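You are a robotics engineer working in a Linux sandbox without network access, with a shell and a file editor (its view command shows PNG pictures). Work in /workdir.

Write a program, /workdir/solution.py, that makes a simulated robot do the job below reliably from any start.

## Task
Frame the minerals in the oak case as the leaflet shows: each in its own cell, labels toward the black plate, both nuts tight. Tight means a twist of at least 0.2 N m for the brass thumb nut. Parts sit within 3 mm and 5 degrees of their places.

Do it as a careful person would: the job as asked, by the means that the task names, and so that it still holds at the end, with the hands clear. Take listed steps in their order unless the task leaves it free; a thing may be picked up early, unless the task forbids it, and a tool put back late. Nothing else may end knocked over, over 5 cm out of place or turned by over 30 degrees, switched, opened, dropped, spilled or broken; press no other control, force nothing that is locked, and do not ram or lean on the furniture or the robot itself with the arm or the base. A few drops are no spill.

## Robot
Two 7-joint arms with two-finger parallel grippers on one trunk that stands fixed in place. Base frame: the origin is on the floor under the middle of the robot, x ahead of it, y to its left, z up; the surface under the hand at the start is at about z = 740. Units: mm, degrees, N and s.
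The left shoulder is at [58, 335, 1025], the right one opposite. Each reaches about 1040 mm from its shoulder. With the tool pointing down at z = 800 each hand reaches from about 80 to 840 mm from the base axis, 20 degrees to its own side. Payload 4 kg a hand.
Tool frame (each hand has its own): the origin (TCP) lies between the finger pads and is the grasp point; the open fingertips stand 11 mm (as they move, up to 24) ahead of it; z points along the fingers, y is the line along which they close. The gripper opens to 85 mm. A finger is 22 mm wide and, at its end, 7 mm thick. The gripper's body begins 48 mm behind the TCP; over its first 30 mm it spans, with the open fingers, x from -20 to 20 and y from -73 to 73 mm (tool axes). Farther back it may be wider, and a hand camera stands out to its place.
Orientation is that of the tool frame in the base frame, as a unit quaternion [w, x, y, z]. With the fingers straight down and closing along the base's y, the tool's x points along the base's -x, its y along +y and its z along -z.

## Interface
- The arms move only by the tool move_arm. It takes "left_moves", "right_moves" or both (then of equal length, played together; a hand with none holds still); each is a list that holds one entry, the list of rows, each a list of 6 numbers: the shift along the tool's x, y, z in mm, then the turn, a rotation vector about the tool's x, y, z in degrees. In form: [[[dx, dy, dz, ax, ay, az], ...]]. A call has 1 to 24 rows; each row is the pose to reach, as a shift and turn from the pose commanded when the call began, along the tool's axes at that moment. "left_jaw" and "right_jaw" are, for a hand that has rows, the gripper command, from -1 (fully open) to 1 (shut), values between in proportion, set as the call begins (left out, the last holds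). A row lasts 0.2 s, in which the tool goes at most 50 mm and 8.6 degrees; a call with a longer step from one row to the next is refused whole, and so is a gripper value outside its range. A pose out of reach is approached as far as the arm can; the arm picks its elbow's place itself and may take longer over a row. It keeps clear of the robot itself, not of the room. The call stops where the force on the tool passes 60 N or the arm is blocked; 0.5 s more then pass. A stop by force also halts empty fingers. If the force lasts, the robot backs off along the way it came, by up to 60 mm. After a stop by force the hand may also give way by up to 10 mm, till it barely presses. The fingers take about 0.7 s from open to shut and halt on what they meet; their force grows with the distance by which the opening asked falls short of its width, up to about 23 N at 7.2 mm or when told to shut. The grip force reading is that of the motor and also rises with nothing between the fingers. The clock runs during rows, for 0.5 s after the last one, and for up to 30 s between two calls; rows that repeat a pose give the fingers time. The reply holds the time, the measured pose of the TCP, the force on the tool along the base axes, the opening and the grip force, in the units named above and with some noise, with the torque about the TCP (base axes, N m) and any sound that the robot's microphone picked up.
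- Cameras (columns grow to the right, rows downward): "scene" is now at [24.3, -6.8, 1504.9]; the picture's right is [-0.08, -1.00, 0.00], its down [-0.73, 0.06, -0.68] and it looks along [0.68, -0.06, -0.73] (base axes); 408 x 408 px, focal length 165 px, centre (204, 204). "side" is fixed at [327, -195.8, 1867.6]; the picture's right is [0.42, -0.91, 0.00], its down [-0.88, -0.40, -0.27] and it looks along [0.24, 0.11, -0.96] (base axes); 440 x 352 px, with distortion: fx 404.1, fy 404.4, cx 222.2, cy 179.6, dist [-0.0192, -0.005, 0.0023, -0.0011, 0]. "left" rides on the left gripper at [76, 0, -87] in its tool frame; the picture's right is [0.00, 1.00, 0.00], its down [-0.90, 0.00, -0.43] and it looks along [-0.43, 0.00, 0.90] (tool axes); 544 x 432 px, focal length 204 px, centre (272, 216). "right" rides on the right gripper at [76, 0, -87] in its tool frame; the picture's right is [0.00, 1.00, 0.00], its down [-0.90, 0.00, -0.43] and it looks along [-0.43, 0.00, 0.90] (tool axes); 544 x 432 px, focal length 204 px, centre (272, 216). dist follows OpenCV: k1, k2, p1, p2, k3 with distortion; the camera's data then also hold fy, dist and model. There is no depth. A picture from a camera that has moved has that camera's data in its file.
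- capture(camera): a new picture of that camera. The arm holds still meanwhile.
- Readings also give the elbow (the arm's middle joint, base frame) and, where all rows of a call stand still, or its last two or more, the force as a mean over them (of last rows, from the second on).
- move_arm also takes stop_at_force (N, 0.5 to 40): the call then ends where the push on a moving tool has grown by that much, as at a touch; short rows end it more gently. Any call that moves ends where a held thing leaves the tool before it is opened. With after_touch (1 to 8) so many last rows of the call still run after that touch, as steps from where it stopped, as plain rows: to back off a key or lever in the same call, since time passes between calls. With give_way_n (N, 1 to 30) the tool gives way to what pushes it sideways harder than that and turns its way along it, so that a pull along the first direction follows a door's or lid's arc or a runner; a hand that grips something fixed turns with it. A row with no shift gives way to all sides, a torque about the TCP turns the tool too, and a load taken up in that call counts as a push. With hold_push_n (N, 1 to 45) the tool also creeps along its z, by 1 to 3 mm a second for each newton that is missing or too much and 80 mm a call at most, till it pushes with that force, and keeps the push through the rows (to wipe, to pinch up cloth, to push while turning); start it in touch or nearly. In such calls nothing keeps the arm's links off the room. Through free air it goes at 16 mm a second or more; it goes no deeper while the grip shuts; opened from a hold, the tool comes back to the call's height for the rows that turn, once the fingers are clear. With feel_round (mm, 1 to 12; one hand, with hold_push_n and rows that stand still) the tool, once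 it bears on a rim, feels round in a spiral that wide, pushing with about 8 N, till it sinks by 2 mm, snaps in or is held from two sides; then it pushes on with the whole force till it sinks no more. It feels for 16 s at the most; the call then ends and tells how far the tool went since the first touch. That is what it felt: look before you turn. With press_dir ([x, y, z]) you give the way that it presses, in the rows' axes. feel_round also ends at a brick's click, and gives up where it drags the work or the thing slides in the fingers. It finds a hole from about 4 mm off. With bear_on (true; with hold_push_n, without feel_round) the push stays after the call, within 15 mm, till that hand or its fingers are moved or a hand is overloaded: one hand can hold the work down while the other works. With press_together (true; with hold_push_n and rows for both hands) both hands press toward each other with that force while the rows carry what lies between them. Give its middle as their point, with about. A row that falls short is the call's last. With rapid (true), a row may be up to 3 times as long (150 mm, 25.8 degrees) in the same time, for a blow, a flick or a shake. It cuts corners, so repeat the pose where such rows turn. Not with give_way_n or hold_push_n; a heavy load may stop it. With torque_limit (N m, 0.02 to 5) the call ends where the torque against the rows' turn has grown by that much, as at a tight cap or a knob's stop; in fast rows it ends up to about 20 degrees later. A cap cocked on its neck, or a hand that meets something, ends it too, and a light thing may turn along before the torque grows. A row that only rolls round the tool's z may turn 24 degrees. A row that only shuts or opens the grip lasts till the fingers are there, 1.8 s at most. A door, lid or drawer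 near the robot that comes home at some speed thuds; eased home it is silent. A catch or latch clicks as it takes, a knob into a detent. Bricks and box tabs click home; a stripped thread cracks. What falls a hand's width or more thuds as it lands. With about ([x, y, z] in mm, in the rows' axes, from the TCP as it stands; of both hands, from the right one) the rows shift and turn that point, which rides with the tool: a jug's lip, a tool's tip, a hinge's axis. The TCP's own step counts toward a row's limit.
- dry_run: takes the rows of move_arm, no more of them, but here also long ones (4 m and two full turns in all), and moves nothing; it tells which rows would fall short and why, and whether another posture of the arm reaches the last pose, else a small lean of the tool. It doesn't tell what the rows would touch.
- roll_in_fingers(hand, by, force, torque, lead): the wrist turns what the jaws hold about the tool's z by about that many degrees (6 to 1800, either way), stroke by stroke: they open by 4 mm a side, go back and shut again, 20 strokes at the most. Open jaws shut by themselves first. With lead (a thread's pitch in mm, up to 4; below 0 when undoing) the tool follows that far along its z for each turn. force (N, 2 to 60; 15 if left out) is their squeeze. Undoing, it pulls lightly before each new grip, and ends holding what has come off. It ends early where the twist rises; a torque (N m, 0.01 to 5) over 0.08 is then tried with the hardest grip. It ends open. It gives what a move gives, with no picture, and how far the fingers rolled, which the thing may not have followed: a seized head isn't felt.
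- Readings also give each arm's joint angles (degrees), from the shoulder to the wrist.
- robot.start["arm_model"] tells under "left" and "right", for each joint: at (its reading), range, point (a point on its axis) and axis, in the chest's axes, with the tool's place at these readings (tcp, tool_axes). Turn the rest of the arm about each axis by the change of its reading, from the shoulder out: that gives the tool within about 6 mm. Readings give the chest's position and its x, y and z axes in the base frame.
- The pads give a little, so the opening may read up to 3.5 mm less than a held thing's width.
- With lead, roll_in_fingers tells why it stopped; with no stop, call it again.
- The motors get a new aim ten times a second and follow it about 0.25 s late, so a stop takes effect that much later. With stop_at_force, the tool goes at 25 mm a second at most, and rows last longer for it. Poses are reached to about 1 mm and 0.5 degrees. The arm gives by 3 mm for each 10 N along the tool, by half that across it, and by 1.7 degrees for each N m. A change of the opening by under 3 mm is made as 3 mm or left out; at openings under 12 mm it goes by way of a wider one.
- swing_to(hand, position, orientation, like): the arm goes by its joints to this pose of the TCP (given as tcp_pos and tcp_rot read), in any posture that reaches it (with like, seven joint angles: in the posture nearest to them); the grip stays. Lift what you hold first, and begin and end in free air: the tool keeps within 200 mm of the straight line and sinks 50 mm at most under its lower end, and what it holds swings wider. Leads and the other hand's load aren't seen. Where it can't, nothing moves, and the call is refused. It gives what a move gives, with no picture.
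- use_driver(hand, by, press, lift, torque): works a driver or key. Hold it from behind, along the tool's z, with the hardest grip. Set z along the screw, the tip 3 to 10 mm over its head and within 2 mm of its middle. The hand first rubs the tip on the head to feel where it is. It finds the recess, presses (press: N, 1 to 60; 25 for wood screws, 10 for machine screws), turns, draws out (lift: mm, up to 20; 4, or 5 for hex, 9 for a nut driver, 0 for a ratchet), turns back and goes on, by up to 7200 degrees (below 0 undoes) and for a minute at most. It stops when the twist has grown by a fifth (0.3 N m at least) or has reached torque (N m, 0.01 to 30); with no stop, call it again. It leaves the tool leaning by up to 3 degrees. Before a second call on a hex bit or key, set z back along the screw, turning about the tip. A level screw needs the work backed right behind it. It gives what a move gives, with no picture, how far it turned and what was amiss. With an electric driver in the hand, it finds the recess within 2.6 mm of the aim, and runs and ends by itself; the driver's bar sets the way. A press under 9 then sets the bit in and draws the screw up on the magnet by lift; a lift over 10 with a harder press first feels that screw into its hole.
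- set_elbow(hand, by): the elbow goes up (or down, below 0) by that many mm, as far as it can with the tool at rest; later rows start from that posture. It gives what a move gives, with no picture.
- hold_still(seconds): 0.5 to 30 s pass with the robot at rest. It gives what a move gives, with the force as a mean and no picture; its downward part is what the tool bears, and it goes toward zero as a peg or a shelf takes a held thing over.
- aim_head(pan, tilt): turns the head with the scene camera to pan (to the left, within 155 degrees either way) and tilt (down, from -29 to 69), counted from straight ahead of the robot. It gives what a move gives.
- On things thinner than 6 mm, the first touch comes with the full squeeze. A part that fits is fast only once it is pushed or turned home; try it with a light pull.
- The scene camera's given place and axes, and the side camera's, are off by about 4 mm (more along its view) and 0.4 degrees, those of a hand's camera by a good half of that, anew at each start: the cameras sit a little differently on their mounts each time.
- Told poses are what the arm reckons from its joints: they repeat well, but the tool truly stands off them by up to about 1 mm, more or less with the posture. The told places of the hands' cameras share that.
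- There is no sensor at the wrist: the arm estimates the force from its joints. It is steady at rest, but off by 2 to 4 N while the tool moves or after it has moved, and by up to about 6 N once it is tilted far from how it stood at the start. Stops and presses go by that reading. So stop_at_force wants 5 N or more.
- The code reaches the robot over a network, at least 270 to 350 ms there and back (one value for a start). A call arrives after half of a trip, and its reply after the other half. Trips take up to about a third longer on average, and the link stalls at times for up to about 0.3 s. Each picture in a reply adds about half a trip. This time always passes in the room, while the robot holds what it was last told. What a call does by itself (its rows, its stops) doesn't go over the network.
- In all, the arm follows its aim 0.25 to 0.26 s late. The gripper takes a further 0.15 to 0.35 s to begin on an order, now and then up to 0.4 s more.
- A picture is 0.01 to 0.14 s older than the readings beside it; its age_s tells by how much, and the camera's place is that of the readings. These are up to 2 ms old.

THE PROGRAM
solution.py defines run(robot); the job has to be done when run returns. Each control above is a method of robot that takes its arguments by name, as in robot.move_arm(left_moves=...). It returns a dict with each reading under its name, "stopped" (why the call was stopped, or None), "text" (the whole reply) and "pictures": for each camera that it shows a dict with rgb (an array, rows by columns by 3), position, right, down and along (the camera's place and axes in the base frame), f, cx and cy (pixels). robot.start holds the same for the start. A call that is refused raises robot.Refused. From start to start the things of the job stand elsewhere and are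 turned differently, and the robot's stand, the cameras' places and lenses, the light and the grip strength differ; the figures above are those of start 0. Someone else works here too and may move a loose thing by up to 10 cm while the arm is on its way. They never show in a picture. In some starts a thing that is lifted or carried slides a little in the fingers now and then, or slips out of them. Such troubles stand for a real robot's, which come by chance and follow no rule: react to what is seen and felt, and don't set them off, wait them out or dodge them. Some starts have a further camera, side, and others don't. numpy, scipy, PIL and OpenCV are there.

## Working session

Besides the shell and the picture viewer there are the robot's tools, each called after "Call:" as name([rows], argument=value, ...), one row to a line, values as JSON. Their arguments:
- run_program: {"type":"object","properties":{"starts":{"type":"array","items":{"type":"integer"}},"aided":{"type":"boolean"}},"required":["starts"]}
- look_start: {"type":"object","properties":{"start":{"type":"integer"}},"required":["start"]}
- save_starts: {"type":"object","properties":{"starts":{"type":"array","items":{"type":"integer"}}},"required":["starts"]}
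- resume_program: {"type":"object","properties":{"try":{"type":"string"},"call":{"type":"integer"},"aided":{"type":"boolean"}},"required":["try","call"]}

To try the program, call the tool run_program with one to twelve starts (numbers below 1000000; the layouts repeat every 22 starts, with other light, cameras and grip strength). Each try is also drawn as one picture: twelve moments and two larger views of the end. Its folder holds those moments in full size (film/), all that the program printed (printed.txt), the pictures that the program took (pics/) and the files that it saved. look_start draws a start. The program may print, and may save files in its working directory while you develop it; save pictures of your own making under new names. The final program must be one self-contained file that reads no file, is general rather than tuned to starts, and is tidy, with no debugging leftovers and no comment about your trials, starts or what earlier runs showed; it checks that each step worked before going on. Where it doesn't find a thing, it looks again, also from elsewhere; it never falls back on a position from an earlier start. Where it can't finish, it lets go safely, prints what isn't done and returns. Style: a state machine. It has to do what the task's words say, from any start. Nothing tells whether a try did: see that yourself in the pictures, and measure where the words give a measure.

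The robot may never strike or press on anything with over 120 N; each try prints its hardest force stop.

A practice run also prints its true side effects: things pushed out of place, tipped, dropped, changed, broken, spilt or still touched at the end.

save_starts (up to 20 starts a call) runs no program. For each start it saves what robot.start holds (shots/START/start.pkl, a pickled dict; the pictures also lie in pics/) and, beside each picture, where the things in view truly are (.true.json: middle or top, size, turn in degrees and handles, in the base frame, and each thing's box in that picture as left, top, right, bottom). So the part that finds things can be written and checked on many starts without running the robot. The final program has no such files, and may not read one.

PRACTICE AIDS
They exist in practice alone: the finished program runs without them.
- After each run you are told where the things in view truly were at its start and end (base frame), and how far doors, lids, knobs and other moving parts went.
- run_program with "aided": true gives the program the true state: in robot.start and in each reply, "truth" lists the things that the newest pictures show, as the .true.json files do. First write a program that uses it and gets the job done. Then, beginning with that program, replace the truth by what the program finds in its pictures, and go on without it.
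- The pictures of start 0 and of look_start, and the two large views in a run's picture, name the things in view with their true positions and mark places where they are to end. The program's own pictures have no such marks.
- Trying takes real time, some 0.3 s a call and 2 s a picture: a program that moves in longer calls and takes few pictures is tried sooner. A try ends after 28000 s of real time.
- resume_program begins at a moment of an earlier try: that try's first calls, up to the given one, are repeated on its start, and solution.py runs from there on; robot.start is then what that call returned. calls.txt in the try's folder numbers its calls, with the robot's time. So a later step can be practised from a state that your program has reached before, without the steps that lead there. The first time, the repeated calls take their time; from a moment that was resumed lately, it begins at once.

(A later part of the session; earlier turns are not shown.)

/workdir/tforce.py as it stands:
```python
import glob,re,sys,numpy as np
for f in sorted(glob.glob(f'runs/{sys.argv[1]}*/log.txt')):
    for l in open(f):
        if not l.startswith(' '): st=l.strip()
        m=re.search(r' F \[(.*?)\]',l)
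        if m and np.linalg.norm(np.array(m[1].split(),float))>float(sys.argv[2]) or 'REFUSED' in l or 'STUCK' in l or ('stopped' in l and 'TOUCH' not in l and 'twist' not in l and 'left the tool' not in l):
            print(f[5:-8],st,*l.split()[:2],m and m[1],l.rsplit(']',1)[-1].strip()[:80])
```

View /workdir/runs/047_start287/film.png

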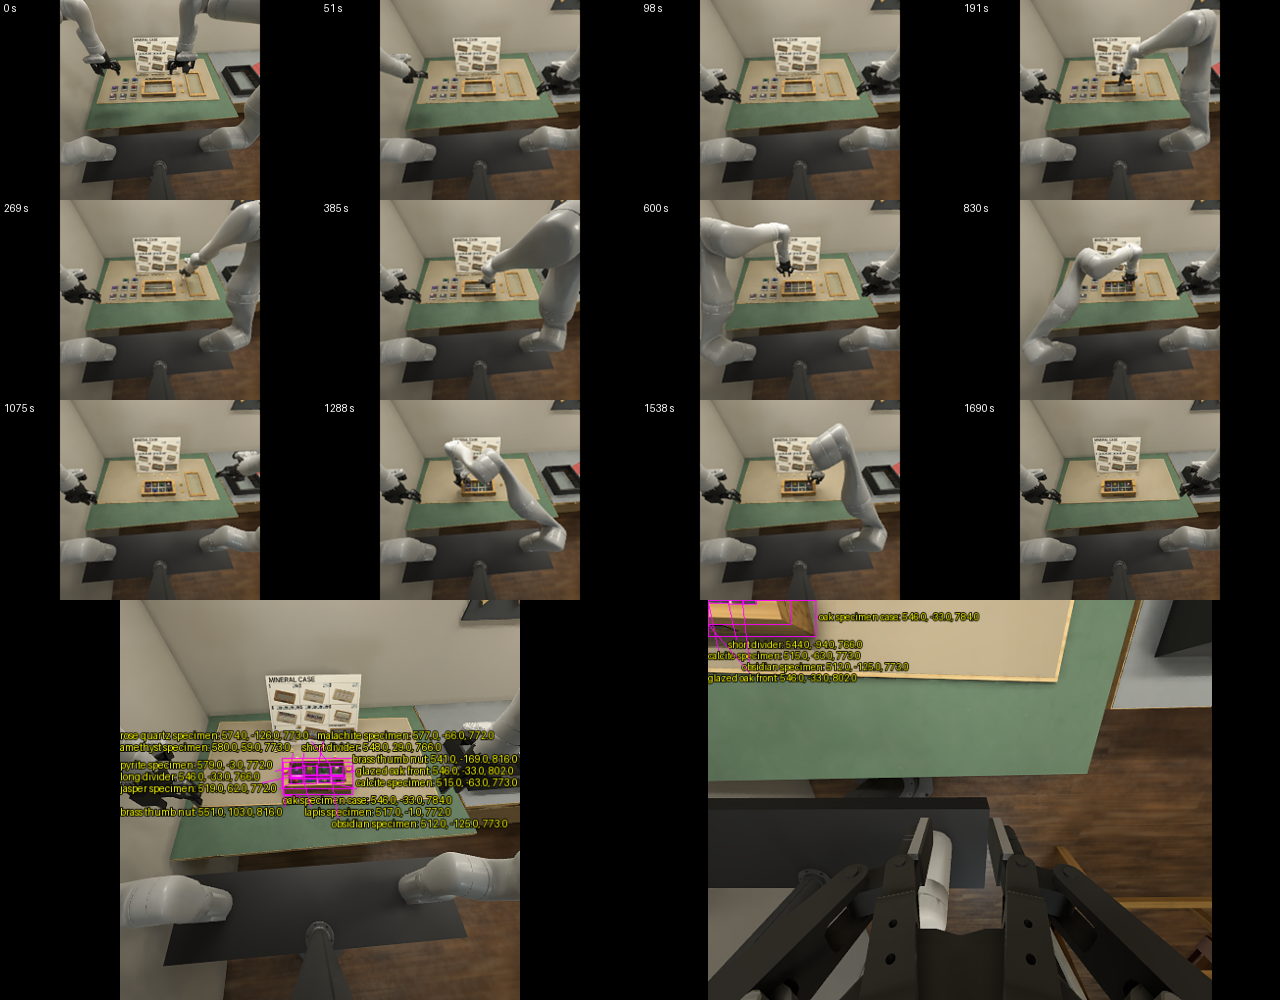

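```bash
cd /workdir && cp -r src old/src_047; ls runs/047_start287; du -sh runs; df -h . | tail -1
```

```text
calls.txt
film
film.png
kept.pkl
log.pkl
log.txt
pics
printed.txt
solution.py
6.7G	runs
/dev/vda        252G  8.3G   73G  11% /
```

Call:
run_program(starts=[310,316,317,318,321,327,328,329,312,315,308,325], aided=true)

```text
start 310: the program ran to its end; ended at 1428 s after 462 calls; force stops 0; side effects: none; picture: runs/048_start310/film.png
truly, at the start (base frame, mm): oak specimen case middle [641.0, 111.0, 784.0], turned -81.0 degrees; long divider middle [764.0, 131.0, 760.0], turned -81.0 degrees; short divider middle [793.0, 297.0, 760.0], turned -81.0 degrees; short divider middle [818.0, 139.0, 760.0], turned -81.0 degrees; short divider middle [843.0, -19.0, 760.0], turned -81.0 degrees; amethyst specimen middle [601.0, 511.0, 767.0], turned -78.0 degrees; pyrite specimen middle [541.0, 323.0, 766.0], turned -85.0 degrees; malachite specimen middle [701.0, 438.0, 766.0], turned -79.0 degrees; rose quartz specimen middle [514.0, 497.0, 767.0], turned -76.0 degrees; jasper specimen middle [628.0, 337.0, 766.0], turned -83.0 degrees; lapis specimen middle [715.0, 351.0, 766.0], turned -77.0 degrees; calcite specimen middle [527.0, 410.0, 767.0], turned -86.0 degrees; obsidian specimen middle [614.0, 424.0, 767.0], turned -80.0 degrees; glazed oak front middle [754.0, -220.0, 756.0], turned 9.0 degrees; brass thumb nut middle [640.0, -107.0, 756.0], turned -81.0 degrees; brass thumb nut middle [714.0, -95.0, 756.0], turned -81.0 degrees
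truly, at the end (base frame, mm): oak specimen case middle [641.0, 111.0, 784.0], turned -81.0 degrees; long divider middle [641.0, 112.0, 766.0], turned -81.0 degrees; short divider middle [631.0, 173.0, 766.0], turned 9.0 degrees; short divider middle [641.0, 111.0, 766.0], turned 9.0 degrees; short divider middle [650.0, 50.0, 766.0], turned 9.0 degrees; amethyst specimen middle [657.0, 208.0, 773.0], turned -81.0 degrees; pyrite specimen middle [667.0, 147.0, 772.0], turned -81.0 degrees; malachite specimen middle [677.0, 86.0, 772.0], turned -81.0 degrees; rose quartz specimen middle [686.0, 24.0, 773.0], turned -81.0 degrees; jasper specimen middle [596.0, 198.0, 772.0], turned -81.0 degrees; lapis specimen middle [606.0, 137.0, 772.0], turned -81.0 degrees; calcite specimen middle [616.0, 76.0, 773.0], turned -81.0 degrees; obsidian specimen middle [624.0, 15.0, 773.0], turned -81.0 degrees; glazed oak front middle [641.0, 112.0, 802.0], turned 99.0 degrees; brass thumb nut middle [620.0, 246.0, 816.0], turned -86.0 degrees; brass thumb nut middle [662.0, -23.0, 816.0], turned -77.0 degrees
The case is filled and closed, and both nuts are tight.
VERDICT OK
calls 461, pictures 112, 3332 s real, tries [1, 1, 1, 1, 1, 1, 1, 1, 1, 1, 1, 1, 1, 2, 1] surveys 1

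start 316: the program ran to its end; ended at 1718 s after 576 calls; force stops 0; side effects: none; picture: runs/048_start316/film.png
truly, at the start (base frame, mm): oak specimen case middle [603.0, -32.0, 784.0], turned -103.0 degrees; long divider middle [725.0, -60.0, 760.0], turned -103.0 degrees; short divider middle [815.0, 83.0, 760.0], turned -103.0 degrees; short divider middle [778.0, -73.0, 760.0], turned -103.0 degrees; short divider middle [742.0, -228.0, 760.0], turned -103.0 degrees; amethyst specimen middle [717.0, 354.0, 767.0], turned -100.0 degrees; pyrite specimen middle [591.0, 202.0, 766.0], turned -107.0 degrees; malachite specimen middle [782.0, 248.0, 766.0], turned -101.0 degrees; rose quartz specimen middle [631.0, 374.0, 767.0], turned -98.0 degrees; jasper specimen middle [677.0, 182.0, 766.0], turned -105.0 degrees; lapis specimen middle [762.0, 162.0, 766.0], turned -99.0 degrees; calcite specimen middle [611.0, 288.0, 767.0], turned -108.0 degrees; obsidian specimen middle [697.0, 268.0, 767.0], turned -102.0 degrees; glazed oak front middle [583.0, -381.0, 756.0], turned -13.0 degrees; brass thumb nut middle [520.0, -233.0, 756.0], turned -103.0 degrees; brass thumb nut middle [593.0, -250.0, 756.0], turned -103.0 degrees
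truly, at the end (base frame, mm): oak specimen case middle [603.0, -32.0, 784.0], turned -103.0 degrees; long divider middle [604.0, -32.0, 766.0], turned -103.0 degrees; short divider middle [618.0, 28.0, 766.0], turned 167.0 degrees; short divider middle [604.0, -32.0, 766.0], turned 167.0 degrees; short divider middle [590.0, -92.0, 766.0], turned 167.0 degrees; amethyst specimen middle [655.0, 51.0, 773.0], turned -103.0 degrees; pyrite specimen middle [641.0, -8.0, 772.0], turned -103.0 degrees; malachite specimen middle [626.0, -68.0, 772.0], turned -103.0 degrees; rose quartz specimen middle [612.0, -129.0, 773.0], turned -103.0 degrees; jasper specimen middle [595.0, 66.0, 772.0], turned -103.0 degrees; lapis specimen middle [580.0, 6.0, 772.0], turned -103.0 degrees; calcite specimen middle [565.0, -54.0, 773.0], turned -103.0 degrees; obsidian specimen middle [552.0, -115.0, 773.0], turned -103.0 degrees; glazed oak front middle [604.0, -31.0, 802.0], turned 77.0 degrees; brass thumb nut middle [634.0, 101.0, 816.0], turned -131.0 degrees; brass thumb nut middle [572.0, -164.0, 816.0], turned -137.0 degrees
The amethyst slipped out of the fingers.
The case is filled and closed, and both nuts are tight.
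VERDICT OK
calls 575, pictures 138, 3822 s real, tries [1, 1, 1, 1, 2, 1, 1, 1, 1, 1, 3, 1, 1, 2, 1] surveys 3

start 317: the program ran to its end; ended at 1385 s after 447 calls; force stops 0; side effects: none; picture: runs/048_start317/film.png
truly, at the start (base frame, mm): oak specimen case middle [606.0, -47.0, 784.0], turned -92.0 degrees; long divider middle [731.0, -51.0, 760.0], turned -92.0 degrees; short divider middle [790.0, 107.0, 760.0], turned -92.0 degrees; short divider middle [786.0, -53.0, 760.0], turned -92.0 degrees; short divider middle [781.0, -213.0, 760.0], turned -92.0 degrees; amethyst specimen middle [641.0, 353.0, 767.0], turned -89.0 degrees; pyrite specimen middle [547.0, 179.0, 766.0], turned -96.0 degrees; malachite specimen middle [726.0, 262.0, 766.0], turned -90.0 degrees; rose quartz specimen middle [553.0, 355.0, 767.0], turned -87.0 degrees; jasper specimen middle [635.0, 177.0, 766.0], turned -94.0 degrees; lapis specimen middle [723.0, 174.0, 766.0], turned -88.0 degrees; calcite specimen middle [550.0, 267.0, 767.0], turned -97.0 degrees; obsidian specimen middle [638.0, 265.0, 767.0], turned -91.0 degrees; glazed oak front middle [655.0, -394.0, 756.0], turned -2.0 degrees; brass thumb nut middle [564.0, -261.0, 756.0], turned -92.0 degrees; brass thumb nut middle [639.0, -264.0, 756.0], turned -92.0 degrees
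truly, at the end (base frame, mm): oak specimen case middle [606.0, -47.0, 784.0], turned -92.0 degrees; long divider middle [606.0, -47.0, 766.0], turned -92.0 degrees; short divider middle [608.0, 15.0, 766.0], turned -2.0 degrees; short divider middle [606.0, -47.0, 766.0], turned 178.0 degrees; short divider middle [604.0, -109.0, 766.0], turned 178.0 degrees; amethyst specimen middle [641.0, 45.0, 773.0], turned -92.0 degrees; pyrite specimen middle [638.0, -17.0, 772.0], turned -92.0 degrees; malachite specimen middle [636.0, -79.0, 772.0], turned -92.0 degrees; rose quartz specimen middle [634.0, -142.0, 773.0], turned -93.0 degrees; jasper specimen middle [578.0, 46.0, 772.0], turned -91.0 degrees; lapis specimen middle [577.0, -15.0, 772.0], turned -91.0 degrees; calcite specimen middle [574.0, -77.0, 773.0], turned -92.0 degrees; obsidian specimen middle [572.0, -139.0, 773.0], turned -91.0 degrees; glazed oak front middle [606.0, -46.0, 802.0], turned 88.0 degrees; brass thumb nut middle [610.0, 89.0, 816.0], turned -106.0 degrees; brass thumb nut middle [601.0, -183.0, 816.0], turned -113.0 degrees
The case is filled and closed, and both nuts are tight.
VERDICT OK
calls 446, pictures 110, 3204 s real, tries [1, 1, 1, 1, 1, 1, 1, 1, 1, 1, 1, 1, 1, 1, 1] surveys 1

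start 318: the program ran to its end; ended at 2605 s after 859 calls; force stops 0; side effects: none; picture: runs/048_start318/film.png
truly, at the start (base frame, mm): oak specimen case middle [580.0, 38.0, 784.0], turned -83.0 degrees; long divider middle [704.0, 54.0, 760.0], turned -83.0 degrees; short divider middle [738.0, 220.0, 760.0], turned -83.0 degrees; short divider middle [758.0, 61.0, 760.0], turned -83.0 degrees; short divider middle [779.0, -98.0, 760.0], turned -83.0 degrees; amethyst specimen middle [551.0, 439.0, 767.0], turned -80.0 degrees; pyrite specimen middle [487.0, 253.0, 766.0], turned -87.0 degrees; malachite specimen middle [650.0, 363.0, 766.0], turned -81.0 degrees; rose quartz specimen middle [464.0, 427.0, 767.0], turned -78.0 degrees; jasper specimen middle [574.0, 264.0, 766.0], turned -85.0 degrees; lapis specimen middle [661.0, 275.0, 766.0], turned -79.0 degrees; calcite specimen middle [475.0, 340.0, 767.0], turned -88.0 degrees; obsidian specimen middle [563.0, 351.0, 767.0], turned -82.0 degrees; glazed oak front middle [684.0, -297.0, 756.0], turned 7.0 degrees; brass thumb nut middle [573.0, -180.0, 756.0], turned -83.0 degrees; brass thumb nut middle [647.0, -170.0, 756.0], turned -83.0 degrees
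truly, at the end (base frame, mm): oak specimen case middle [580.0, 39.0, 784.0], turned -83.0 degrees; long divider middle [580.0, 39.0, 766.0], turned -83.0 degrees; short divider middle [572.0, 100.0, 766.0], turned 7.0 degrees; short divider middle [580.0, 39.0, 766.0], turned 8.0 degrees; short divider middle [588.0, -23.0, 766.0], turned 7.0 degrees; amethyst specimen middle [599.0, 135.0, 773.0], turned -83.0 degrees; pyrite specimen middle [608.0, 73.0, 772.0], turned -83.0 degrees; malachite specimen middle [615.0, 11.0, 772.0], turned -83.0 degrees; rose quartz specimen middle [623.0, -50.0, 773.0], turned -83.0 degrees; jasper specimen middle [538.0, 127.0, 772.0], turned -82.0 degrees; lapis specimen middle [546.0, 66.0, 772.0], turned -82.0 degrees; calcite specimen middle [553.0, 4.0, 773.0], turned -83.0 degrees; obsidian specimen middle [561.0, -57.0, 773.0], turned -82.0 degrees; glazed oak front middle [580.0, 39.0, 802.0], turned 97.0 degrees; brass thumb nut middle [562.0, 174.0, 816.0], turned -91.0 degrees; brass thumb nut middle [597.0, -96.0, 816.0], turned -96.0 degrees
The amethyst slipped out of the fingers.
The amethyst slipped out of the fingers.
The amethyst slipped out of the fingers.
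The case is filled and closed, and both nuts are tight.
VERDICT OK
calls 858, pictures 190, 5101 s real, tries [1, 1, 1, 2, 5, 1, 2, 2, 1, 1, 1, 2, 1, 2, 1] surveys 5

start 321: the program ran to its end; ended at 1432 s after 481 calls; force stops 0; side effects: none; picture: runs/048_start321/film.png
truly, at the start (base frame, mm): oak specimen case middle [593.0, -171.0, 784.0], turned -95.0 degrees; long divider middle [717.0, -182.0, 760.0], turned -95.0 degrees; short divider middle [785.0, -27.0, 760.0], turned -95.0 degrees; short divider middle [772.0, -186.0, 760.0], turned -95.0 degrees; short divider middle [759.0, -346.0, 760.0], turned -95.0 degrees; amethyst specimen middle [649.0, 226.0, 767.0], turned -92.0 degrees; pyrite specimen middle [547.0, 58.0, 766.0], turned -99.0 degrees; malachite specimen middle [729.0, 131.0, 766.0], turned -93.0 degrees; rose quartz specimen middle [561.0, 234.0, 767.0], turned -90.0 degrees; jasper specimen middle [634.0, 51.0, 766.0], turned -97.0 degrees; lapis specimen middle [722.0, 44.0, 766.0], turned -91.0 degrees; calcite specimen middle [554.0, 146.0, 767.0], turned -100.0 degrees; obsidian specimen middle [642.0, 139.0, 767.0], turned -94.0 degrees; glazed oak front middle [624.0, -520.0, 756.0], turned -5.0 degrees; brass thumb nut middle [540.0, -383.0, 756.0], turned -95.0 degrees; brass thumb nut middle [615.0, -389.0, 756.0], turned -95.0 degrees
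truly, at the end (base frame, mm): oak specimen case middle [593.0, -171.0, 784.0], turned -95.0 degrees; long divider middle [593.0, -171.0, 766.0], turned -95.0 degrees; short divider middle [598.0, -109.0, 766.0], turned 175.0 degrees; short divider middle [593.0, -172.0, 766.0], turned 175.0 degrees; short divider middle [588.0, -233.0, 766.0], turned 175.0 degrees; amethyst specimen middle [631.0, -81.0, 773.0], turned -95.0 degrees; pyrite specimen middle [627.0, -143.0, 772.0], turned -95.0 degrees; malachite specimen middle [621.0, -205.0, 772.0], turned -95.0 degrees; rose quartz specimen middle [616.0, -267.0, 773.0], turned -95.0 degrees; jasper specimen middle [570.0, -76.0, 772.0], turned -94.0 degrees; lapis specimen middle [564.0, -138.0, 772.0], turned -95.0 degrees; calcite specimen middle [560.0, -200.0, 773.0], turned -95.0 degrees; obsidian specimen middle [554.0, -262.0, 773.0], turned -95.0 degrees; glazed oak front middle [593.0, -170.0, 802.0], turned 85.0 degrees; brass thumb nut middle [604.0, -36.0, 816.0], turned -112.0 degrees; brass thumb nut middle [581.0, -307.0, 816.0], turned -113.0 degrees
The case is filled and closed, and both nuts are tight.
VERDICT OK
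calls 480, pictures 112, 3284 s real, tries [1, 1, 1, 1, 1, 1, 1, 2, 1, 1, 1, 1, 1, 1, 1] surveys 1

start 327: the program ran to its end; ended at 1774 s after 584 calls; force stops 0; side effects: none; picture: runs/048_start327/film.png
truly, at the start (base frame, mm): oak specimen case middle [579.0, -140.0, 784.0], turned -90.0 degrees; long divider middle [704.0, -140.0, 760.0], turned -90.0 degrees; short divider middle [758.0, 20.0, 760.0], turned -90.0 degrees; short divider middle [759.0, -140.0, 760.0], turned -90.0 degrees; short divider middle [759.0, -300.0, 760.0], turned -90.0 degrees; amethyst specimen middle [600.0, 261.0, 767.0], turned -87.0 degrees; pyrite specimen middle [513.0, 85.0, 766.0], turned -94.0 degrees; malachite specimen middle [689.0, 173.0, 766.0], turned -88.0 degrees; rose quartz specimen middle [512.0, 261.0, 767.0], turned -85.0 degrees; jasper specimen middle [601.0, 85.0, 766.0], turned -92.0 degrees; lapis specimen middle [689.0, 85.0, 766.0], turned -86.0 degrees; calcite specimen middle [513.0, 173.0, 767.0], turned -95.0 degrees; obsidian specimen middle [601.0, 173.0, 767.0], turned -89.0 degrees; glazed oak front middle [640.0, -485.0, 756.0], turned 0.0 degrees; brass thumb nut middle [544.0, -355.0, 756.0], turned -90.0 degrees; brass thumb nut middle [619.0, -355.0, 756.0], turned -90.0 degrees
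truly, at the end (base frame, mm): oak specimen case middle [579.0, -140.0, 784.0], turned -90.0 degrees; long divider middle [579.0, -140.0, 766.0], turned -90.0 degrees; short divider middle [579.0, -78.0, 766.0], turned -180.0 degrees; short divider middle [579.0, -140.0, 766.0], turned -180.0 degrees; short divider middle [580.0, -202.0, 766.0], turned -180.0 degrees; amethyst specimen middle [610.0, -46.0, 773.0], turned -90.0 degrees; pyrite specimen middle [611.0, -108.0, 772.0], turned -90.0 degrees; malachite specimen middle [610.0, -171.0, 772.0], turned -90.0 degrees; rose quartz specimen middle [611.0, -233.0, 773.0], turned -89.0 degrees; jasper specimen middle [549.0, -47.0, 772.0], turned -90.0 degrees; lapis specimen middle [549.0, -109.0, 772.0], turned -89.0 degrees; calcite specimen middle [549.0, -171.0, 773.0], turned -90.0 degrees; obsidian specimen middle [548.0, -233.0, 773.0], turned -90.0 degrees; glazed oak front middle [579.0, -140.0, 802.0], turned 90.0 degrees; brass thumb nut middle [578.0, -4.0, 816.0], turned -105.0 degrees; brass thumb nut middle [579.0, -276.0, 816.0], turned -104.0 degrees
The short divider slipped out of the fingers.
The short divider slipped out of the fingers.
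The short divider slipped out of the fingers.
The case is filled and closed, and both nuts are tight.
VERDICT OK
calls 583, pictures 145, 3858 s real, tries [1, 1, 3, 2, 1, 1, 1, 1, 1, 2, 1, 1, 1, 1, 1] surveys 4

start 328: the program ran to its end; ended at 1704 s after 589 calls; force stops 0; side effects: none; picture: runs/048_start328/film.png
truly, at the start (base frame, mm): oak specimen case middle [565.0, 28.0, 784.0], turned -84.0 degrees; long divider middle [689.0, 40.0, 760.0], turned -84.0 degrees; short divider middle [728.0, 204.0, 760.0], turned -84.0 degrees; short divider middle [744.0, 45.0, 760.0], turned -84.0 degrees; short divider middle [760.0, -114.0, 760.0], turned -84.0 degrees; amethyst specimen middle [549.0, 429.0, 767.0], turned -81.0 degrees; pyrite specimen middle [478.0, 245.0, 766.0], turned -88.0 degrees; malachite specimen middle [645.0, 350.0, 766.0], turned -82.0 degrees; rose quartz specimen middle [461.0, 421.0, 767.0], turned -79.0 degrees; jasper specimen middle [566.0, 254.0, 766.0], turned -86.0 degrees; lapis specimen middle [654.0, 262.0, 766.0], turned -80.0 degrees; calcite specimen middle [470.0, 333.0, 767.0], turned -89.0 degrees; obsidian specimen middle [557.0, 341.0, 767.0], turned -83.0 degrees; glazed oak front middle [658.0, -310.0, 756.0], turned 6.0 degrees; brass thumb nut middle [551.0, -190.0, 756.0], turned -84.0 degrees; brass thumb nut middle [626.0, -182.0, 756.0], turned -84.0 degrees
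truly, at the end (base frame, mm): oak specimen case middle [565.0, 29.0, 784.0], turned -85.0 degrees; long divider middle [565.0, 29.0, 766.0], turned -85.0 degrees; short divider middle [560.0, 90.0, 766.0], turned 5.0 degrees; short divider middle [565.0, 28.0, 766.0], turned 5.0 degrees; short divider middle [571.0, -33.0, 766.0], turned -175.0 degrees; amethyst specimen middle [588.0, 124.0, 773.0], turned -85.0 degrees; pyrite specimen middle [593.0, 62.0, 772.0], turned -85.0 degrees; malachite specimen middle [600.0, 1.0, 772.0], turned -85.0 degrees; rose quartz specimen middle [605.0, -61.0, 773.0], turned -85.0 degrees; jasper specimen middle [527.0, 119.0, 772.0], turned -84.0 degrees; lapis specimen middle [532.0, 56.0, 772.0], turned -84.0 degrees; calcite specimen middle [537.0, -5.0, 773.0], turned -85.0 degrees; obsidian specimen middle [543.0, -67.0, 773.0], turned -85.0 degrees; glazed oak front middle [565.0, 30.0, 802.0], turned 95.0 degrees; brass thumb nut middle [552.0, 164.0, 816.0], turned -89.0 degrees; brass thumb nut middle [578.0, -107.0, 816.0], turned -88.0 degrees
The case is filled and closed, and both nuts are tight.
VERDICT OK
calls 588, pictures 133, 3888 s real, tries [1, 2, 1, 1, 1, 1, 1, 1, 4, 1, 1, 1, 1, 1, 1] surveys 2

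start 329: the program ran to its end; ended at 1490 s after 476 calls; force stops 0; side effects: none; picture: runs/048_start329/film.png
truly, at the start (base frame, mm): oak specimen case middle [591.0, -118.0, 784.0], turned -95.0 degrees; long divider middle [715.0, -129.0, 760.0], turned -95.0 degrees; short divider middle [784.0, 26.0, 760.0], turned -95.0 degrees; short divider middle [770.0, -134.0, 760.0], turned -95.0 degrees; short divider middle [756.0, -293.0, 760.0], turned -95.0 degrees; amethyst specimen middle [649.0, 280.0, 767.0], turned -92.0 degrees; pyrite specimen middle [546.0, 112.0, 766.0], turned -99.0 degrees; malachite specimen middle [729.0, 184.0, 766.0], turned -93.0 degrees; rose quartz specimen middle [562.0, 288.0, 767.0], turned -90.0 degrees; jasper specimen middle [634.0, 104.0, 766.0], turned -97.0 degrees; lapis specimen middle [721.0, 97.0, 766.0], turned -91.0 degrees; calcite specimen middle [554.0, 200.0, 767.0], turned -100.0 degrees; obsidian specimen middle [642.0, 192.0, 767.0], turned -94.0 degrees; glazed oak front middle [620.0, -467.0, 756.0], turned -5.0 degrees; brass thumb nut middle [537.0, -329.0, 756.0], turned -95.0 degrees; brass thumb nut middle [611.0, -335.0, 756.0], turned -95.0 degrees
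truly, at the end (base frame, mm): oak specimen case middle [591.0, -118.0, 784.0], turned -95.0 degrees; long divider middle [591.0, -118.0, 766.0], turned -95.0 degrees; short divider middle [596.0, -55.0, 766.0], turned 175.0 degrees; short divider middle [591.0, -117.0, 766.0], turned 175.0 degrees; short divider middle [585.0, -179.0, 766.0], turned 175.0 degrees; amethyst specimen middle [630.0, -28.0, 773.0], turned -95.0 degrees; pyrite specimen middle [625.0, -90.0, 772.0], turned -95.0 degrees; malachite specimen middle [619.0, -152.0, 772.0], turned -96.0 degrees; rose quartz specimen middle [614.0, -213.0, 773.0], turned -95.0 degrees; jasper specimen middle [568.0, -23.0, 772.0], turned -95.0 degrees; lapis specimen middle [563.0, -85.0, 772.0], turned -95.0 degrees; calcite specimen middle [557.0, -146.0, 773.0], turned -96.0 degrees; obsidian specimen middle [551.0, -208.0, 773.0], turned -95.0 degrees; glazed oak front middle [591.0, -117.0, 802.0], turned 85.0 degrees; brass thumb nut middle [603.0, 18.0, 816.0], turned -113.0 degrees; brass thumb nut middle [579.0, -253.0, 816.0], turned -119.0 degrees
The rose quartz slipped out of the fingers.
The case is filled and closed, and both nuts are tight.
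VERDICT OK
calls 475, pictures 120, 3386 s real, tries [1, 1, 1, 1, 1, 1, 1, 2, 1, 1, 1, 1, 1, 1, 1] surveys 2

start 312: the program ran to its end; ended at 2419 s after 754 calls; force stops 0; side effects: none; picture: runs/048_start312/film.png
truly, at the start (base frame, mm): oak specimen case middle [546.0, -133.0, 784.0], turned -91.0 degrees; long divider middle [671.0, -135.0, 760.0], turned -91.0 degrees; short divider middle [729.0, 24.0, 760.0], turned -91.0 degrees; short divider middle [726.0, -136.0, 760.0], turned -91.0 degrees; short divider middle [723.0, -296.0, 760.0], turned -91.0 degrees; amethyst specimen middle [576.0, 267.0, 767.0], turned -88.0 degrees; pyrite specimen middle [485.0, 93.0, 766.0], turned -95.0 degrees; malachite specimen middle [662.0, 178.0, 766.0], turned -89.0 degrees; rose quartz specimen middle [488.0, 269.0, 767.0], turned -86.0 degrees; jasper specimen middle [573.0, 91.0, 766.0], turned -93.0 degrees; lapis specimen middle [661.0, 90.0, 766.0], turned -87.0 degrees; calcite specimen middle [486.0, 181.0, 767.0], turned -96.0 degrees; obsidian specimen middle [574.0, 179.0, 767.0], turned -90.0 degrees; glazed oak front middle [600.0, -479.0, 756.0], turned -1.0 degrees; brass thumb nut middle [507.0, -348.0, 756.0], turned -91.0 degrees; brass thumb nut middle [582.0, -349.0, 756.0], turned -91.0 degrees
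truly, at the end (base frame, mm): oak specimen case middle [546.0, -133.0, 784.0], turned -91.0 degrees; long divider middle [546.0, -133.0, 766.0], turned -91.0 degrees; short divider middle [547.0, -70.0, 766.0], turned -2.0 degrees; short divider middle [546.0, -133.0, 766.0], turned 179.0 degrees; short divider middle [544.0, -195.0, 766.0], turned 179.0 degrees; amethyst specimen middle [580.0, -40.0, 773.0], turned -91.0 degrees; pyrite specimen middle [578.0, -102.0, 772.0], turned -91.0 degrees; malachite specimen middle [577.0, -164.0, 772.0], turned -91.0 degrees; rose quartz specimen middle [575.0, -226.0, 773.0], turned -92.0 degrees; jasper specimen middle [517.0, -38.0, 772.0], turned -91.0 degrees; lapis specimen middle [516.0, -100.0, 772.0], turned -91.0 degrees; calcite specimen middle [515.0, -162.0, 773.0], turned -91.0 degrees; obsidian specimen middle [512.0, -224.0, 773.0], turned -91.0 degrees; glazed oak front middle [546.0, -132.0, 802.0], turned 89.0 degrees; brass thumb nut middle [549.0, 3.0, 816.0], turned -104.0 degrees; brass thumb nut middle [543.0, -269.0, 816.0], turned -105.0 degrees
The short divider slipped out of the fingers.
The rose quartz slipped out of the fingers.
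The lapis slipped out of the fingers.
The case is filled and closed, and both nuts are tight.
VERDICT OK
calls 753, pictures 204, 4780 s real, tries [1, 1, 1, 2, 1, 1, 1, 6, 1, 2, 1, 3, 1, 1, 1] surveys 9

start 315: the program ran to its end; ended at 1612 s after 520 calls; force stops 0; side effects: none; picture: runs/048_start315/film.png
truly, at the start (base frame, mm): oak specimen case middle [556.0, -62.0, 784.0], turned -86.0 degrees; long divider middle [681.0, -53.0, 760.0], turned -86.0 degrees; short divider middle [724.0, 110.0, 760.0], turned -86.0 degrees; short divider middle [736.0, -49.0, 760.0], turned -86.0 degrees; short divider middle [748.0, -209.0, 760.0], turned -86.0 degrees; amethyst specimen middle [550.0, 339.0, 767.0], turned -83.0 degrees; pyrite specimen middle [475.0, 158.0, 766.0], turned -90.0 degrees; malachite specimen middle [644.0, 258.0, 766.0], turned -84.0 degrees; rose quartz specimen middle [462.0, 333.0, 767.0], turned -81.0 degrees; jasper specimen middle [563.0, 164.0, 766.0], turned -88.0 degrees; lapis specimen middle [651.0, 170.0, 766.0], turned -82.0 degrees; calcite specimen middle [469.0, 245.0, 767.0], turned -91.0 degrees; obsidian specimen middle [557.0, 252.0, 767.0], turned -85.0 degrees; glazed oak front middle [641.0, -402.0, 756.0], turned 4.0 degrees; brass thumb nut middle [537.0, -279.0, 756.0], turned -86.0 degrees; brass thumb nut middle [612.0, -274.0, 756.0], turned -86.0 degrees
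truly, at the end (base frame, mm): oak specimen case middle [556.0, -62.0, 784.0], turned -86.0 degrees; long divider middle [556.0, -62.0, 766.0], turned -86.0 degrees; short divider middle [552.0, 0.0, 766.0], turned 4.0 degrees; short divider middle [556.0, -62.0, 766.0], turned 4.0 degrees; short divider middle [560.0, -123.0, 766.0], turned -176.0 degrees; amethyst specimen middle [580.0, 34.0, 773.0], turned -86.0 degrees; pyrite specimen middle [585.0, -29.0, 772.0], turned -85.0 degrees; malachite specimen middle [589.0, -91.0, 772.0], turned -86.0 degrees; rose quartz specimen middle [593.0, -152.0, 773.0], turned -87.0 degrees; jasper specimen middle [519.0, 29.0, 772.0], turned -86.0 degrees; lapis specimen middle [523.0, -33.0, 772.0], turned -86.0 degrees; calcite specimen middle [527.0, -95.0, 773.0], turned -86.0 degrees; obsidian specimen middle [532.0, -157.0, 773.0], turned -86.0 degrees; glazed oak front middle [556.0, -62.0, 802.0], turned 94.0 degrees; brass thumb nut middle [547.0, 74.0, 816.0], turned -95.0 degrees; brass thumb nut middle [565.0, -197.0, 816.0], turned -93.0 degrees
The long divider slipped out of the fingers.
The obsidian slipped out of the fingers.
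The case is filled and closed, and both nuts are tight.
VERDICT OK
calls 519, pictures 133, 3711 s real, tries [2, 1, 1, 1, 1, 1, 1, 1, 1, 1, 1, 2, 1, 1, 1] surveys 3

start 308: the program ran to its end; ended at 1489 s after 498 calls; force stops 0; side effects: none; picture: runs/048_start308/film.png
truly, at the start (base frame, mm): oak specimen case middle [563.0, -104.0, 784.0], turned -89.0 degrees; long divider middle [688.0, -102.0, 760.0], turned -89.0 degrees; short divider middle [741.0, 58.0, 760.0], turned -89.0 degrees; short divider middle [743.0, -102.0, 760.0], turned -89.0 degrees; short divider middle [746.0, -262.0, 760.0], turned -89.0 degrees; amethyst specimen middle [580.0, 297.0, 767.0], turned -86.0 degrees; pyrite specimen middle [495.0, 120.0, 766.0], turned -93.0 degrees; malachite specimen middle [670.0, 210.0, 766.0], turned -87.0 degrees; rose quartz specimen middle [492.0, 296.0, 767.0], turned -84.0 degrees; jasper specimen middle [583.0, 121.0, 766.0], turned -91.0 degrees; lapis specimen middle [671.0, 122.0, 766.0], turned -85.0 degrees; calcite specimen middle [494.0, 208.0, 767.0], turned -94.0 degrees; obsidian specimen middle [582.0, 209.0, 767.0], turned -88.0 degrees; glazed oak front middle [629.0, -448.0, 756.0], turned 1.0 degrees; brass thumb nut middle [532.0, -320.0, 756.0], turned -89.0 degrees; brass thumb nut middle [607.0, -319.0, 756.0], turned -89.0 degrees
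truly, at the end (base frame, mm): oak specimen case middle [563.0, -103.0, 784.0], turned -89.0 degrees; long divider middle [564.0, -103.0, 766.0], turned -89.0 degrees; short divider middle [562.0, -41.0, 766.0], turned 1.0 degrees; short divider middle [564.0, -103.0, 766.0], turned -179.0 degrees; short divider middle [565.0, -165.0, 766.0], turned -179.0 degrees; amethyst specimen middle [594.0, -9.0, 773.0], turned -88.0 degrees; pyrite specimen middle [594.0, -71.0, 772.0], turned -89.0 degrees; malachite specimen middle [596.0, -134.0, 772.0], turned -89.0 degrees; rose quartz specimen middle [597.0, -195.0, 773.0], turned -89.0 degrees; jasper specimen middle [532.0, -11.0, 772.0], turned -89.0 degrees; lapis specimen middle [533.0, -72.0, 772.0], turned -88.0 degrees; calcite specimen middle [533.0, -134.0, 773.0], turned -89.0 degrees; obsidian specimen middle [534.0, -197.0, 773.0], turned -88.0 degrees; glazed oak front middle [564.0, -102.0, 802.0], turned 91.0 degrees; brass thumb nut middle [560.0, 33.0, 816.0], turned -103.0 degrees; brass thumb nut middle [566.0, -239.0, 816.0], turned -100.0 degrees
The case is filled and closed, and both nuts are tight.
VERDICT OK
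calls 497, pictures 122, 3377 s real, tries [1, 1, 1, 1, 2, 1, 1, 2, 1, 1, 1, 1, 1, 1, 1] surveys 2

start 325: the program ran to its end; ended at 1514 s after 493 calls; force stops 0; side effects: none; picture: runs/048_start325/film.png
truly, at the start (base frame, mm): oak specimen case middle [587.0, -118.0, 784.0], turned -91.0 degrees; long divider middle [712.0, -122.0, 760.0], turned -91.0 degrees; short divider middle [771.0, 37.0, 760.0], turned -91.0 degrees; short divider middle [767.0, -123.0, 760.0], turned -91.0 degrees; short divider middle [763.0, -283.0, 760.0], turned -91.0 degrees; amethyst specimen middle [621.0, 282.0, 767.0], turned -88.0 degrees; pyrite specimen middle [528.0, 108.0, 766.0], turned -95.0 degrees; malachite specimen middle [706.0, 192.0, 766.0], turned -89.0 degrees; rose quartz specimen middle [533.0, 284.0, 767.0], turned -86.0 degrees; jasper specimen middle [616.0, 106.0, 766.0], turned -93.0 degrees; lapis specimen middle [704.0, 104.0, 766.0], turned -87.0 degrees; calcite specimen middle [530.0, 196.0, 767.0], turned -96.0 degrees; obsidian specimen middle [618.0, 194.0, 767.0], turned -90.0 degrees; glazed oak front middle [638.0, -465.0, 756.0], turned -1.0 degrees; brass thumb nut middle [547.0, -333.0, 756.0], turned -91.0 degrees; brass thumb nut middle [622.0, -334.0, 756.0], turned -91.0 degrees
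truly, at the end (base frame, mm): oak specimen case middle [588.0, -119.0, 784.0], turned -92.0 degrees; long divider middle [588.0, -119.0, 766.0], turned -92.0 degrees; short divider middle [590.0, -57.0, 766.0], turned -2.0 degrees; short divider middle [588.0, -119.0, 766.0], turned 178.0 degrees; short divider middle [586.0, -181.0, 766.0], turned 179.0 degrees; amethyst specimen middle [621.0, -27.0, 773.0], turned -91.0 degrees; pyrite specimen middle [620.0, -89.0, 772.0], turned -92.0 degrees; malachite specimen middle [618.0, -151.0, 772.0], turned -92.0 degrees; rose quartz specimen middle [616.0, -213.0, 773.0], turned -92.0 degrees; jasper specimen middle [560.0, -26.0, 772.0], turned -91.0 degrees; lapis specimen middle [558.0, -88.0, 772.0], turned -92.0 degrees; calcite specimen middle [556.0, -150.0, 773.0], turned -92.0 degrees; obsidian specimen middle [554.0, -212.0, 773.0], turned -91.0 degrees; glazed oak front middle [588.0, -119.0, 802.0], turned 89.0 degrees; brass thumb nut middle [591.0, 17.0, 816.0], turned -102.0 degrees; brass thumb nut middle [584.0, -255.0, 816.0], turned -103.0 degrees
The case is filled and closed, and both nuts are tight.
VERDICT OK
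calls 492, pictures 113, 3477 s real, tries [1, 1, 1, 1, 1, 1, 1, 2, 1, 1, 1, 1, 1, 1, 1] surveys 1
```

```bash
cd /workdir && python story.py 048_start312 048_start318 048_start328 2>&1 | cut -c1-220 | head -150; python tforce.py 048 13 2>&1 | head -40
```

```text
== 048_start312
survey <long  r FIT> OK
<short r FIT> OK
<short r FIT> OK
<short l FIT> LEFT recover survey <short l FIT> OK
<ameth l FIT> OK
<pyrit r FIT> OK
<malac l FIT> OK
<rose  r FIT> recover survey 
  <rose  l ASIDE w23/38 lean 0>0 to -60 210> recover survey seek (p96 m459/0.88 [-55 483 -0] lean 1; err 2 tilt 0) (p101 m407/0.85 [-55 483 0] lean 1; err 1 tilt 0) 
  <rose  l RESCUE w23/39 lean 1>0 to -45 405> survey 
  <rose  l ASIDE w23/38 lean 0>0 to -60 210> <rose  r FIT> LEFT recover survey <rose  r FIT> OK
<jaspe l FIT> OK
<lapis l FIT> LEFT recover survey <lapis l FIT> OK
<calci r FIT> OK
<obsid r FIT> recover survey seek (p171 m447/0.86 [22 312 -0] lean 2; err 1 tilt 0) 
  <obsid l RESCUE w23/39 lean 2>0 to 15 209> survey <obsid r FIT> OK
<glaze r FIT> OK
<thumb r FIT> OK
<thumb r FIT> OK

== 048_start318
survey <long  l FIT> OK
<short l FIT> OK
<short l FIT> OK
<short l FIT> <short l FIT> OK
<ameth l FIT> LEFT recover survey seek (p62 m423/0.84 [70 359 26] lean 132; err 1 tilt 133) (p67 m564/0.87 [70 359 25] lean 132; err 0 tilt 133) 
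  <ameth l RESCUE w8.0/24 lean 42>65 to 120 435> LEFT recover survey seek (p80 m401/0.89 [165 480 25] lean 133; err 1 tilt 133) (p85 m438/0.86 [165 480 25] lean 133; err 1 tilt 133) 
  <ameth l RESCUE w8.0/24 lean 55>65 to 90 435> LEFT recover survey seek (p98 m571/0.88 [90 473 25] lean 133; err 1 tilt 133) 
  <ameth l RESCUE w8.0/24 lean 23>65 to 30 435> survey <ameth l FIT> OK
<pyrit l FIT> OK
<malac l FIT> draw_out 
  <malac l ASIDE w23/38 lean 0>0 to 120 315> <malac l FIT> OK
<rose  l FIT> draw_out 
  <rose  l ASIDE w23/38 lean 0>0 to -60 225> <rose  l FIT> OK
<jaspe l FIT> OK
<lapis l FIT> OK
<calci l FIT> OK
<obsid l FIT> draw_out 
  <obsid l ASIDE w23/38 lean 0>0 to -0 210> <obsid l FIT> OK
<glaze r FIT> OK

  <thumb r ASIDE w26.0/44 lean 0>0 to -75 -195> <thumb l FIT> OK
<thumb r FIT> OK

== 048_start328
survey <long  l FIT> OK
<short r FIT> <short r FIT> OK
<short l FIT> OK
<short l FIT> OK
<ameth l FIT> OK
<pyrit l FIT> OK
<malac l FIT> OK
<rose  l FIT> OK
<jaspe l FIT> draw_out 
  <jaspe l ASIDE w23/38 lean 0>0 to 15 210> <jaspe l FIT> draw_out 
  <jaspe l ASIDE w23/38 lean 0>0 to 15 210> <jaspe l FIT> recover survey <jaspe l FIT> OK
<lapis l FIT> OK
<calci l FIT> OK
<obsid l FIT> OK
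<glaze r FIT> OK
<thumb r FIT> OK
<thumb r FIT> OK

048_start318 set_in rose quartz [2715s] #520 settle<feel_past<<genexpr> -3.1  3.7 13.  
```

```bash
cd /workdir && ls; ls runs 2>/dev/null | tail -5; cat lg.py; cat build.py
```

```text
build.py
cal0.pkl
cal5.pkl
cols.pkl
dev.py
devlog.py
div.pkl
drops.pkl
ed.py
front.pkl
lg.py
m1.py
m3h.py
mkdrops.py
mont.py
okp
old
pics
reach.py
reg.pkl
reg_A.out
reg_B.out
reg_C.out
reg_D.out
runs
s2cal.pkl
s2g.pkl
s2hover.pkl
s2j.pkl
s2long.pkl
s2n.pkl
sd.py
shots
solution.py
src
st.py
start0
story.py
t.py
t2.py
t2.txt
tb.py
tcol.py
tdiv.py
tfalse.py
tfind.py
tforce.py
tiles2.pkl
tjob.py
tkin.py
tl.out
tl.sh
tlie.py
tloc.py
tnat.py
tplan.py
tr.sh
treg.py
tres.py
truth.py
tseek.py
tsur.py
v
x1.py
x2.py
x3.py
x4.py
x5.py
xb.py
xlib.py
048_start321
048_start325
048_start327
048_start328
048_start329
"""lg.py RUN [from-regex] [n] : compact log"""
import sys,re
L=open(f'runs/{sys.argv[1]}/log.txt').read().split('\n')
a=0
if len(sys.argv)>2:
    pat=sys.argv[2]; k=1
    if '@' in pat: pat,k=pat.split('@'); k=int(k)
    a=[i for i,l in enumerate(L) if re.search(pat,l)][k-1]
n=int(sys.argv[3]) if len(sys.argv)>3 else 60
only=sys.argv[4] if len(sys.argv)>4 else None
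for l in L[a:a+n]:
    if only and not re.search(only,l): continue
    l=re.sub(r'\[\s*(-?\d+\s+){6}-?\d+\]','',l)
    l=re.sub(r'(\d\.\d)\d',r'\1',l) if 'share' not in l else re.sub(r'(?<!share )(?<![\d.])(-?\d+\.\d)\d',r'\1',l)
    l=re.sub(r'\s+',' ',l).replace('[ ','[').replace(' ]',']').replace('. ',' ').replace('.]',']').replace('-0 ','0 ').replace('-0]','0]')
    print(l[:230])
"""build.py [final] [stop=N] [from=RUNDIR:CALL]"""
import sys,glob,re,pickle,base64
opt=dict(a.split('=') if '=' in a else (a,1) for a in sys.argv[1:])
s=''.join(open(f).read() for f in sorted(glob.glob('src/*.py')))
if 'final' not in opt:
    states='survey calibrate find_parts choose approach grasp carry recover align insert start_nut tighten set_aside release verify withdraw set_in draw_out lift seek approach_fallen push hand_over tick_off'.split()
    states+=[x for x in re.findall(r'return self\.(\w+)$',s,re.M) if x not in states and f'def {x}(self):' in s and x!='report']
    st=None
    if 'from' in opt:
        d,n=opt['from'].split(':'); s0,K=pickle.load(open(d+'/kept.pkl','rb')); st=base64.b64encode(pickle.dumps({**K[int(n)],'start':s0}))
    s+=f'\nSTATES={sorted(set(states))}\nSTOP={opt.get("stop",0)}\nSTATE={st!r}\nDROP={opt.get("drop","{}")}\nLAY={opt.get("lay","{}")}\nLIMIT={opt.get("limit",3300)}\nSKIP={opt.get("skip","()")}\n'+open('devlog.py').read()
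import symtable,builtins
def undefined(s):
    top=symtable.symtable(s,'s','exec'); known={x.get_name() for x in top.get_symbols() if x.is_assigned() or x.is_imported() or x.is_namespace()}|set(dir(builtins))|{'JOB'}; out=set(); used=set()
    def walk(t):
        for x in t.get_symbols():
            if x.is_referenced() and x.is_global():
                used.add(x.get_name())
                if x.get_name() not in known: out.add((t.get_name(),x.get_name()))
        for c in t.get_children(): walk(c)
    walk(top)
    attrs=set(re.findall(r'self\.(\w+)',s)); defined=set(re.findall(r'def (\w+)',s))|{a for l in s.split('\n') if re.search(r'[^=<>!]= ',l) for a in re.findall(r'self\.(\w+)',l.rsplit(' = ',1)[0])}|{'grip','place'}
    print('undefined',out,attrs-defined,'unused',known-used-set(dir(builtins))-{'run','JOB'},{d for d in re.findall(r'    def (\w+)',s) if len(re.findall(r'\b'+d+r'\b',s))<2}-{'__getattr__'})
undefined(s)
compile(s,'s','exec'); open('solution.py','w').write(s); print(len(s.split('\n')),'lines')
```

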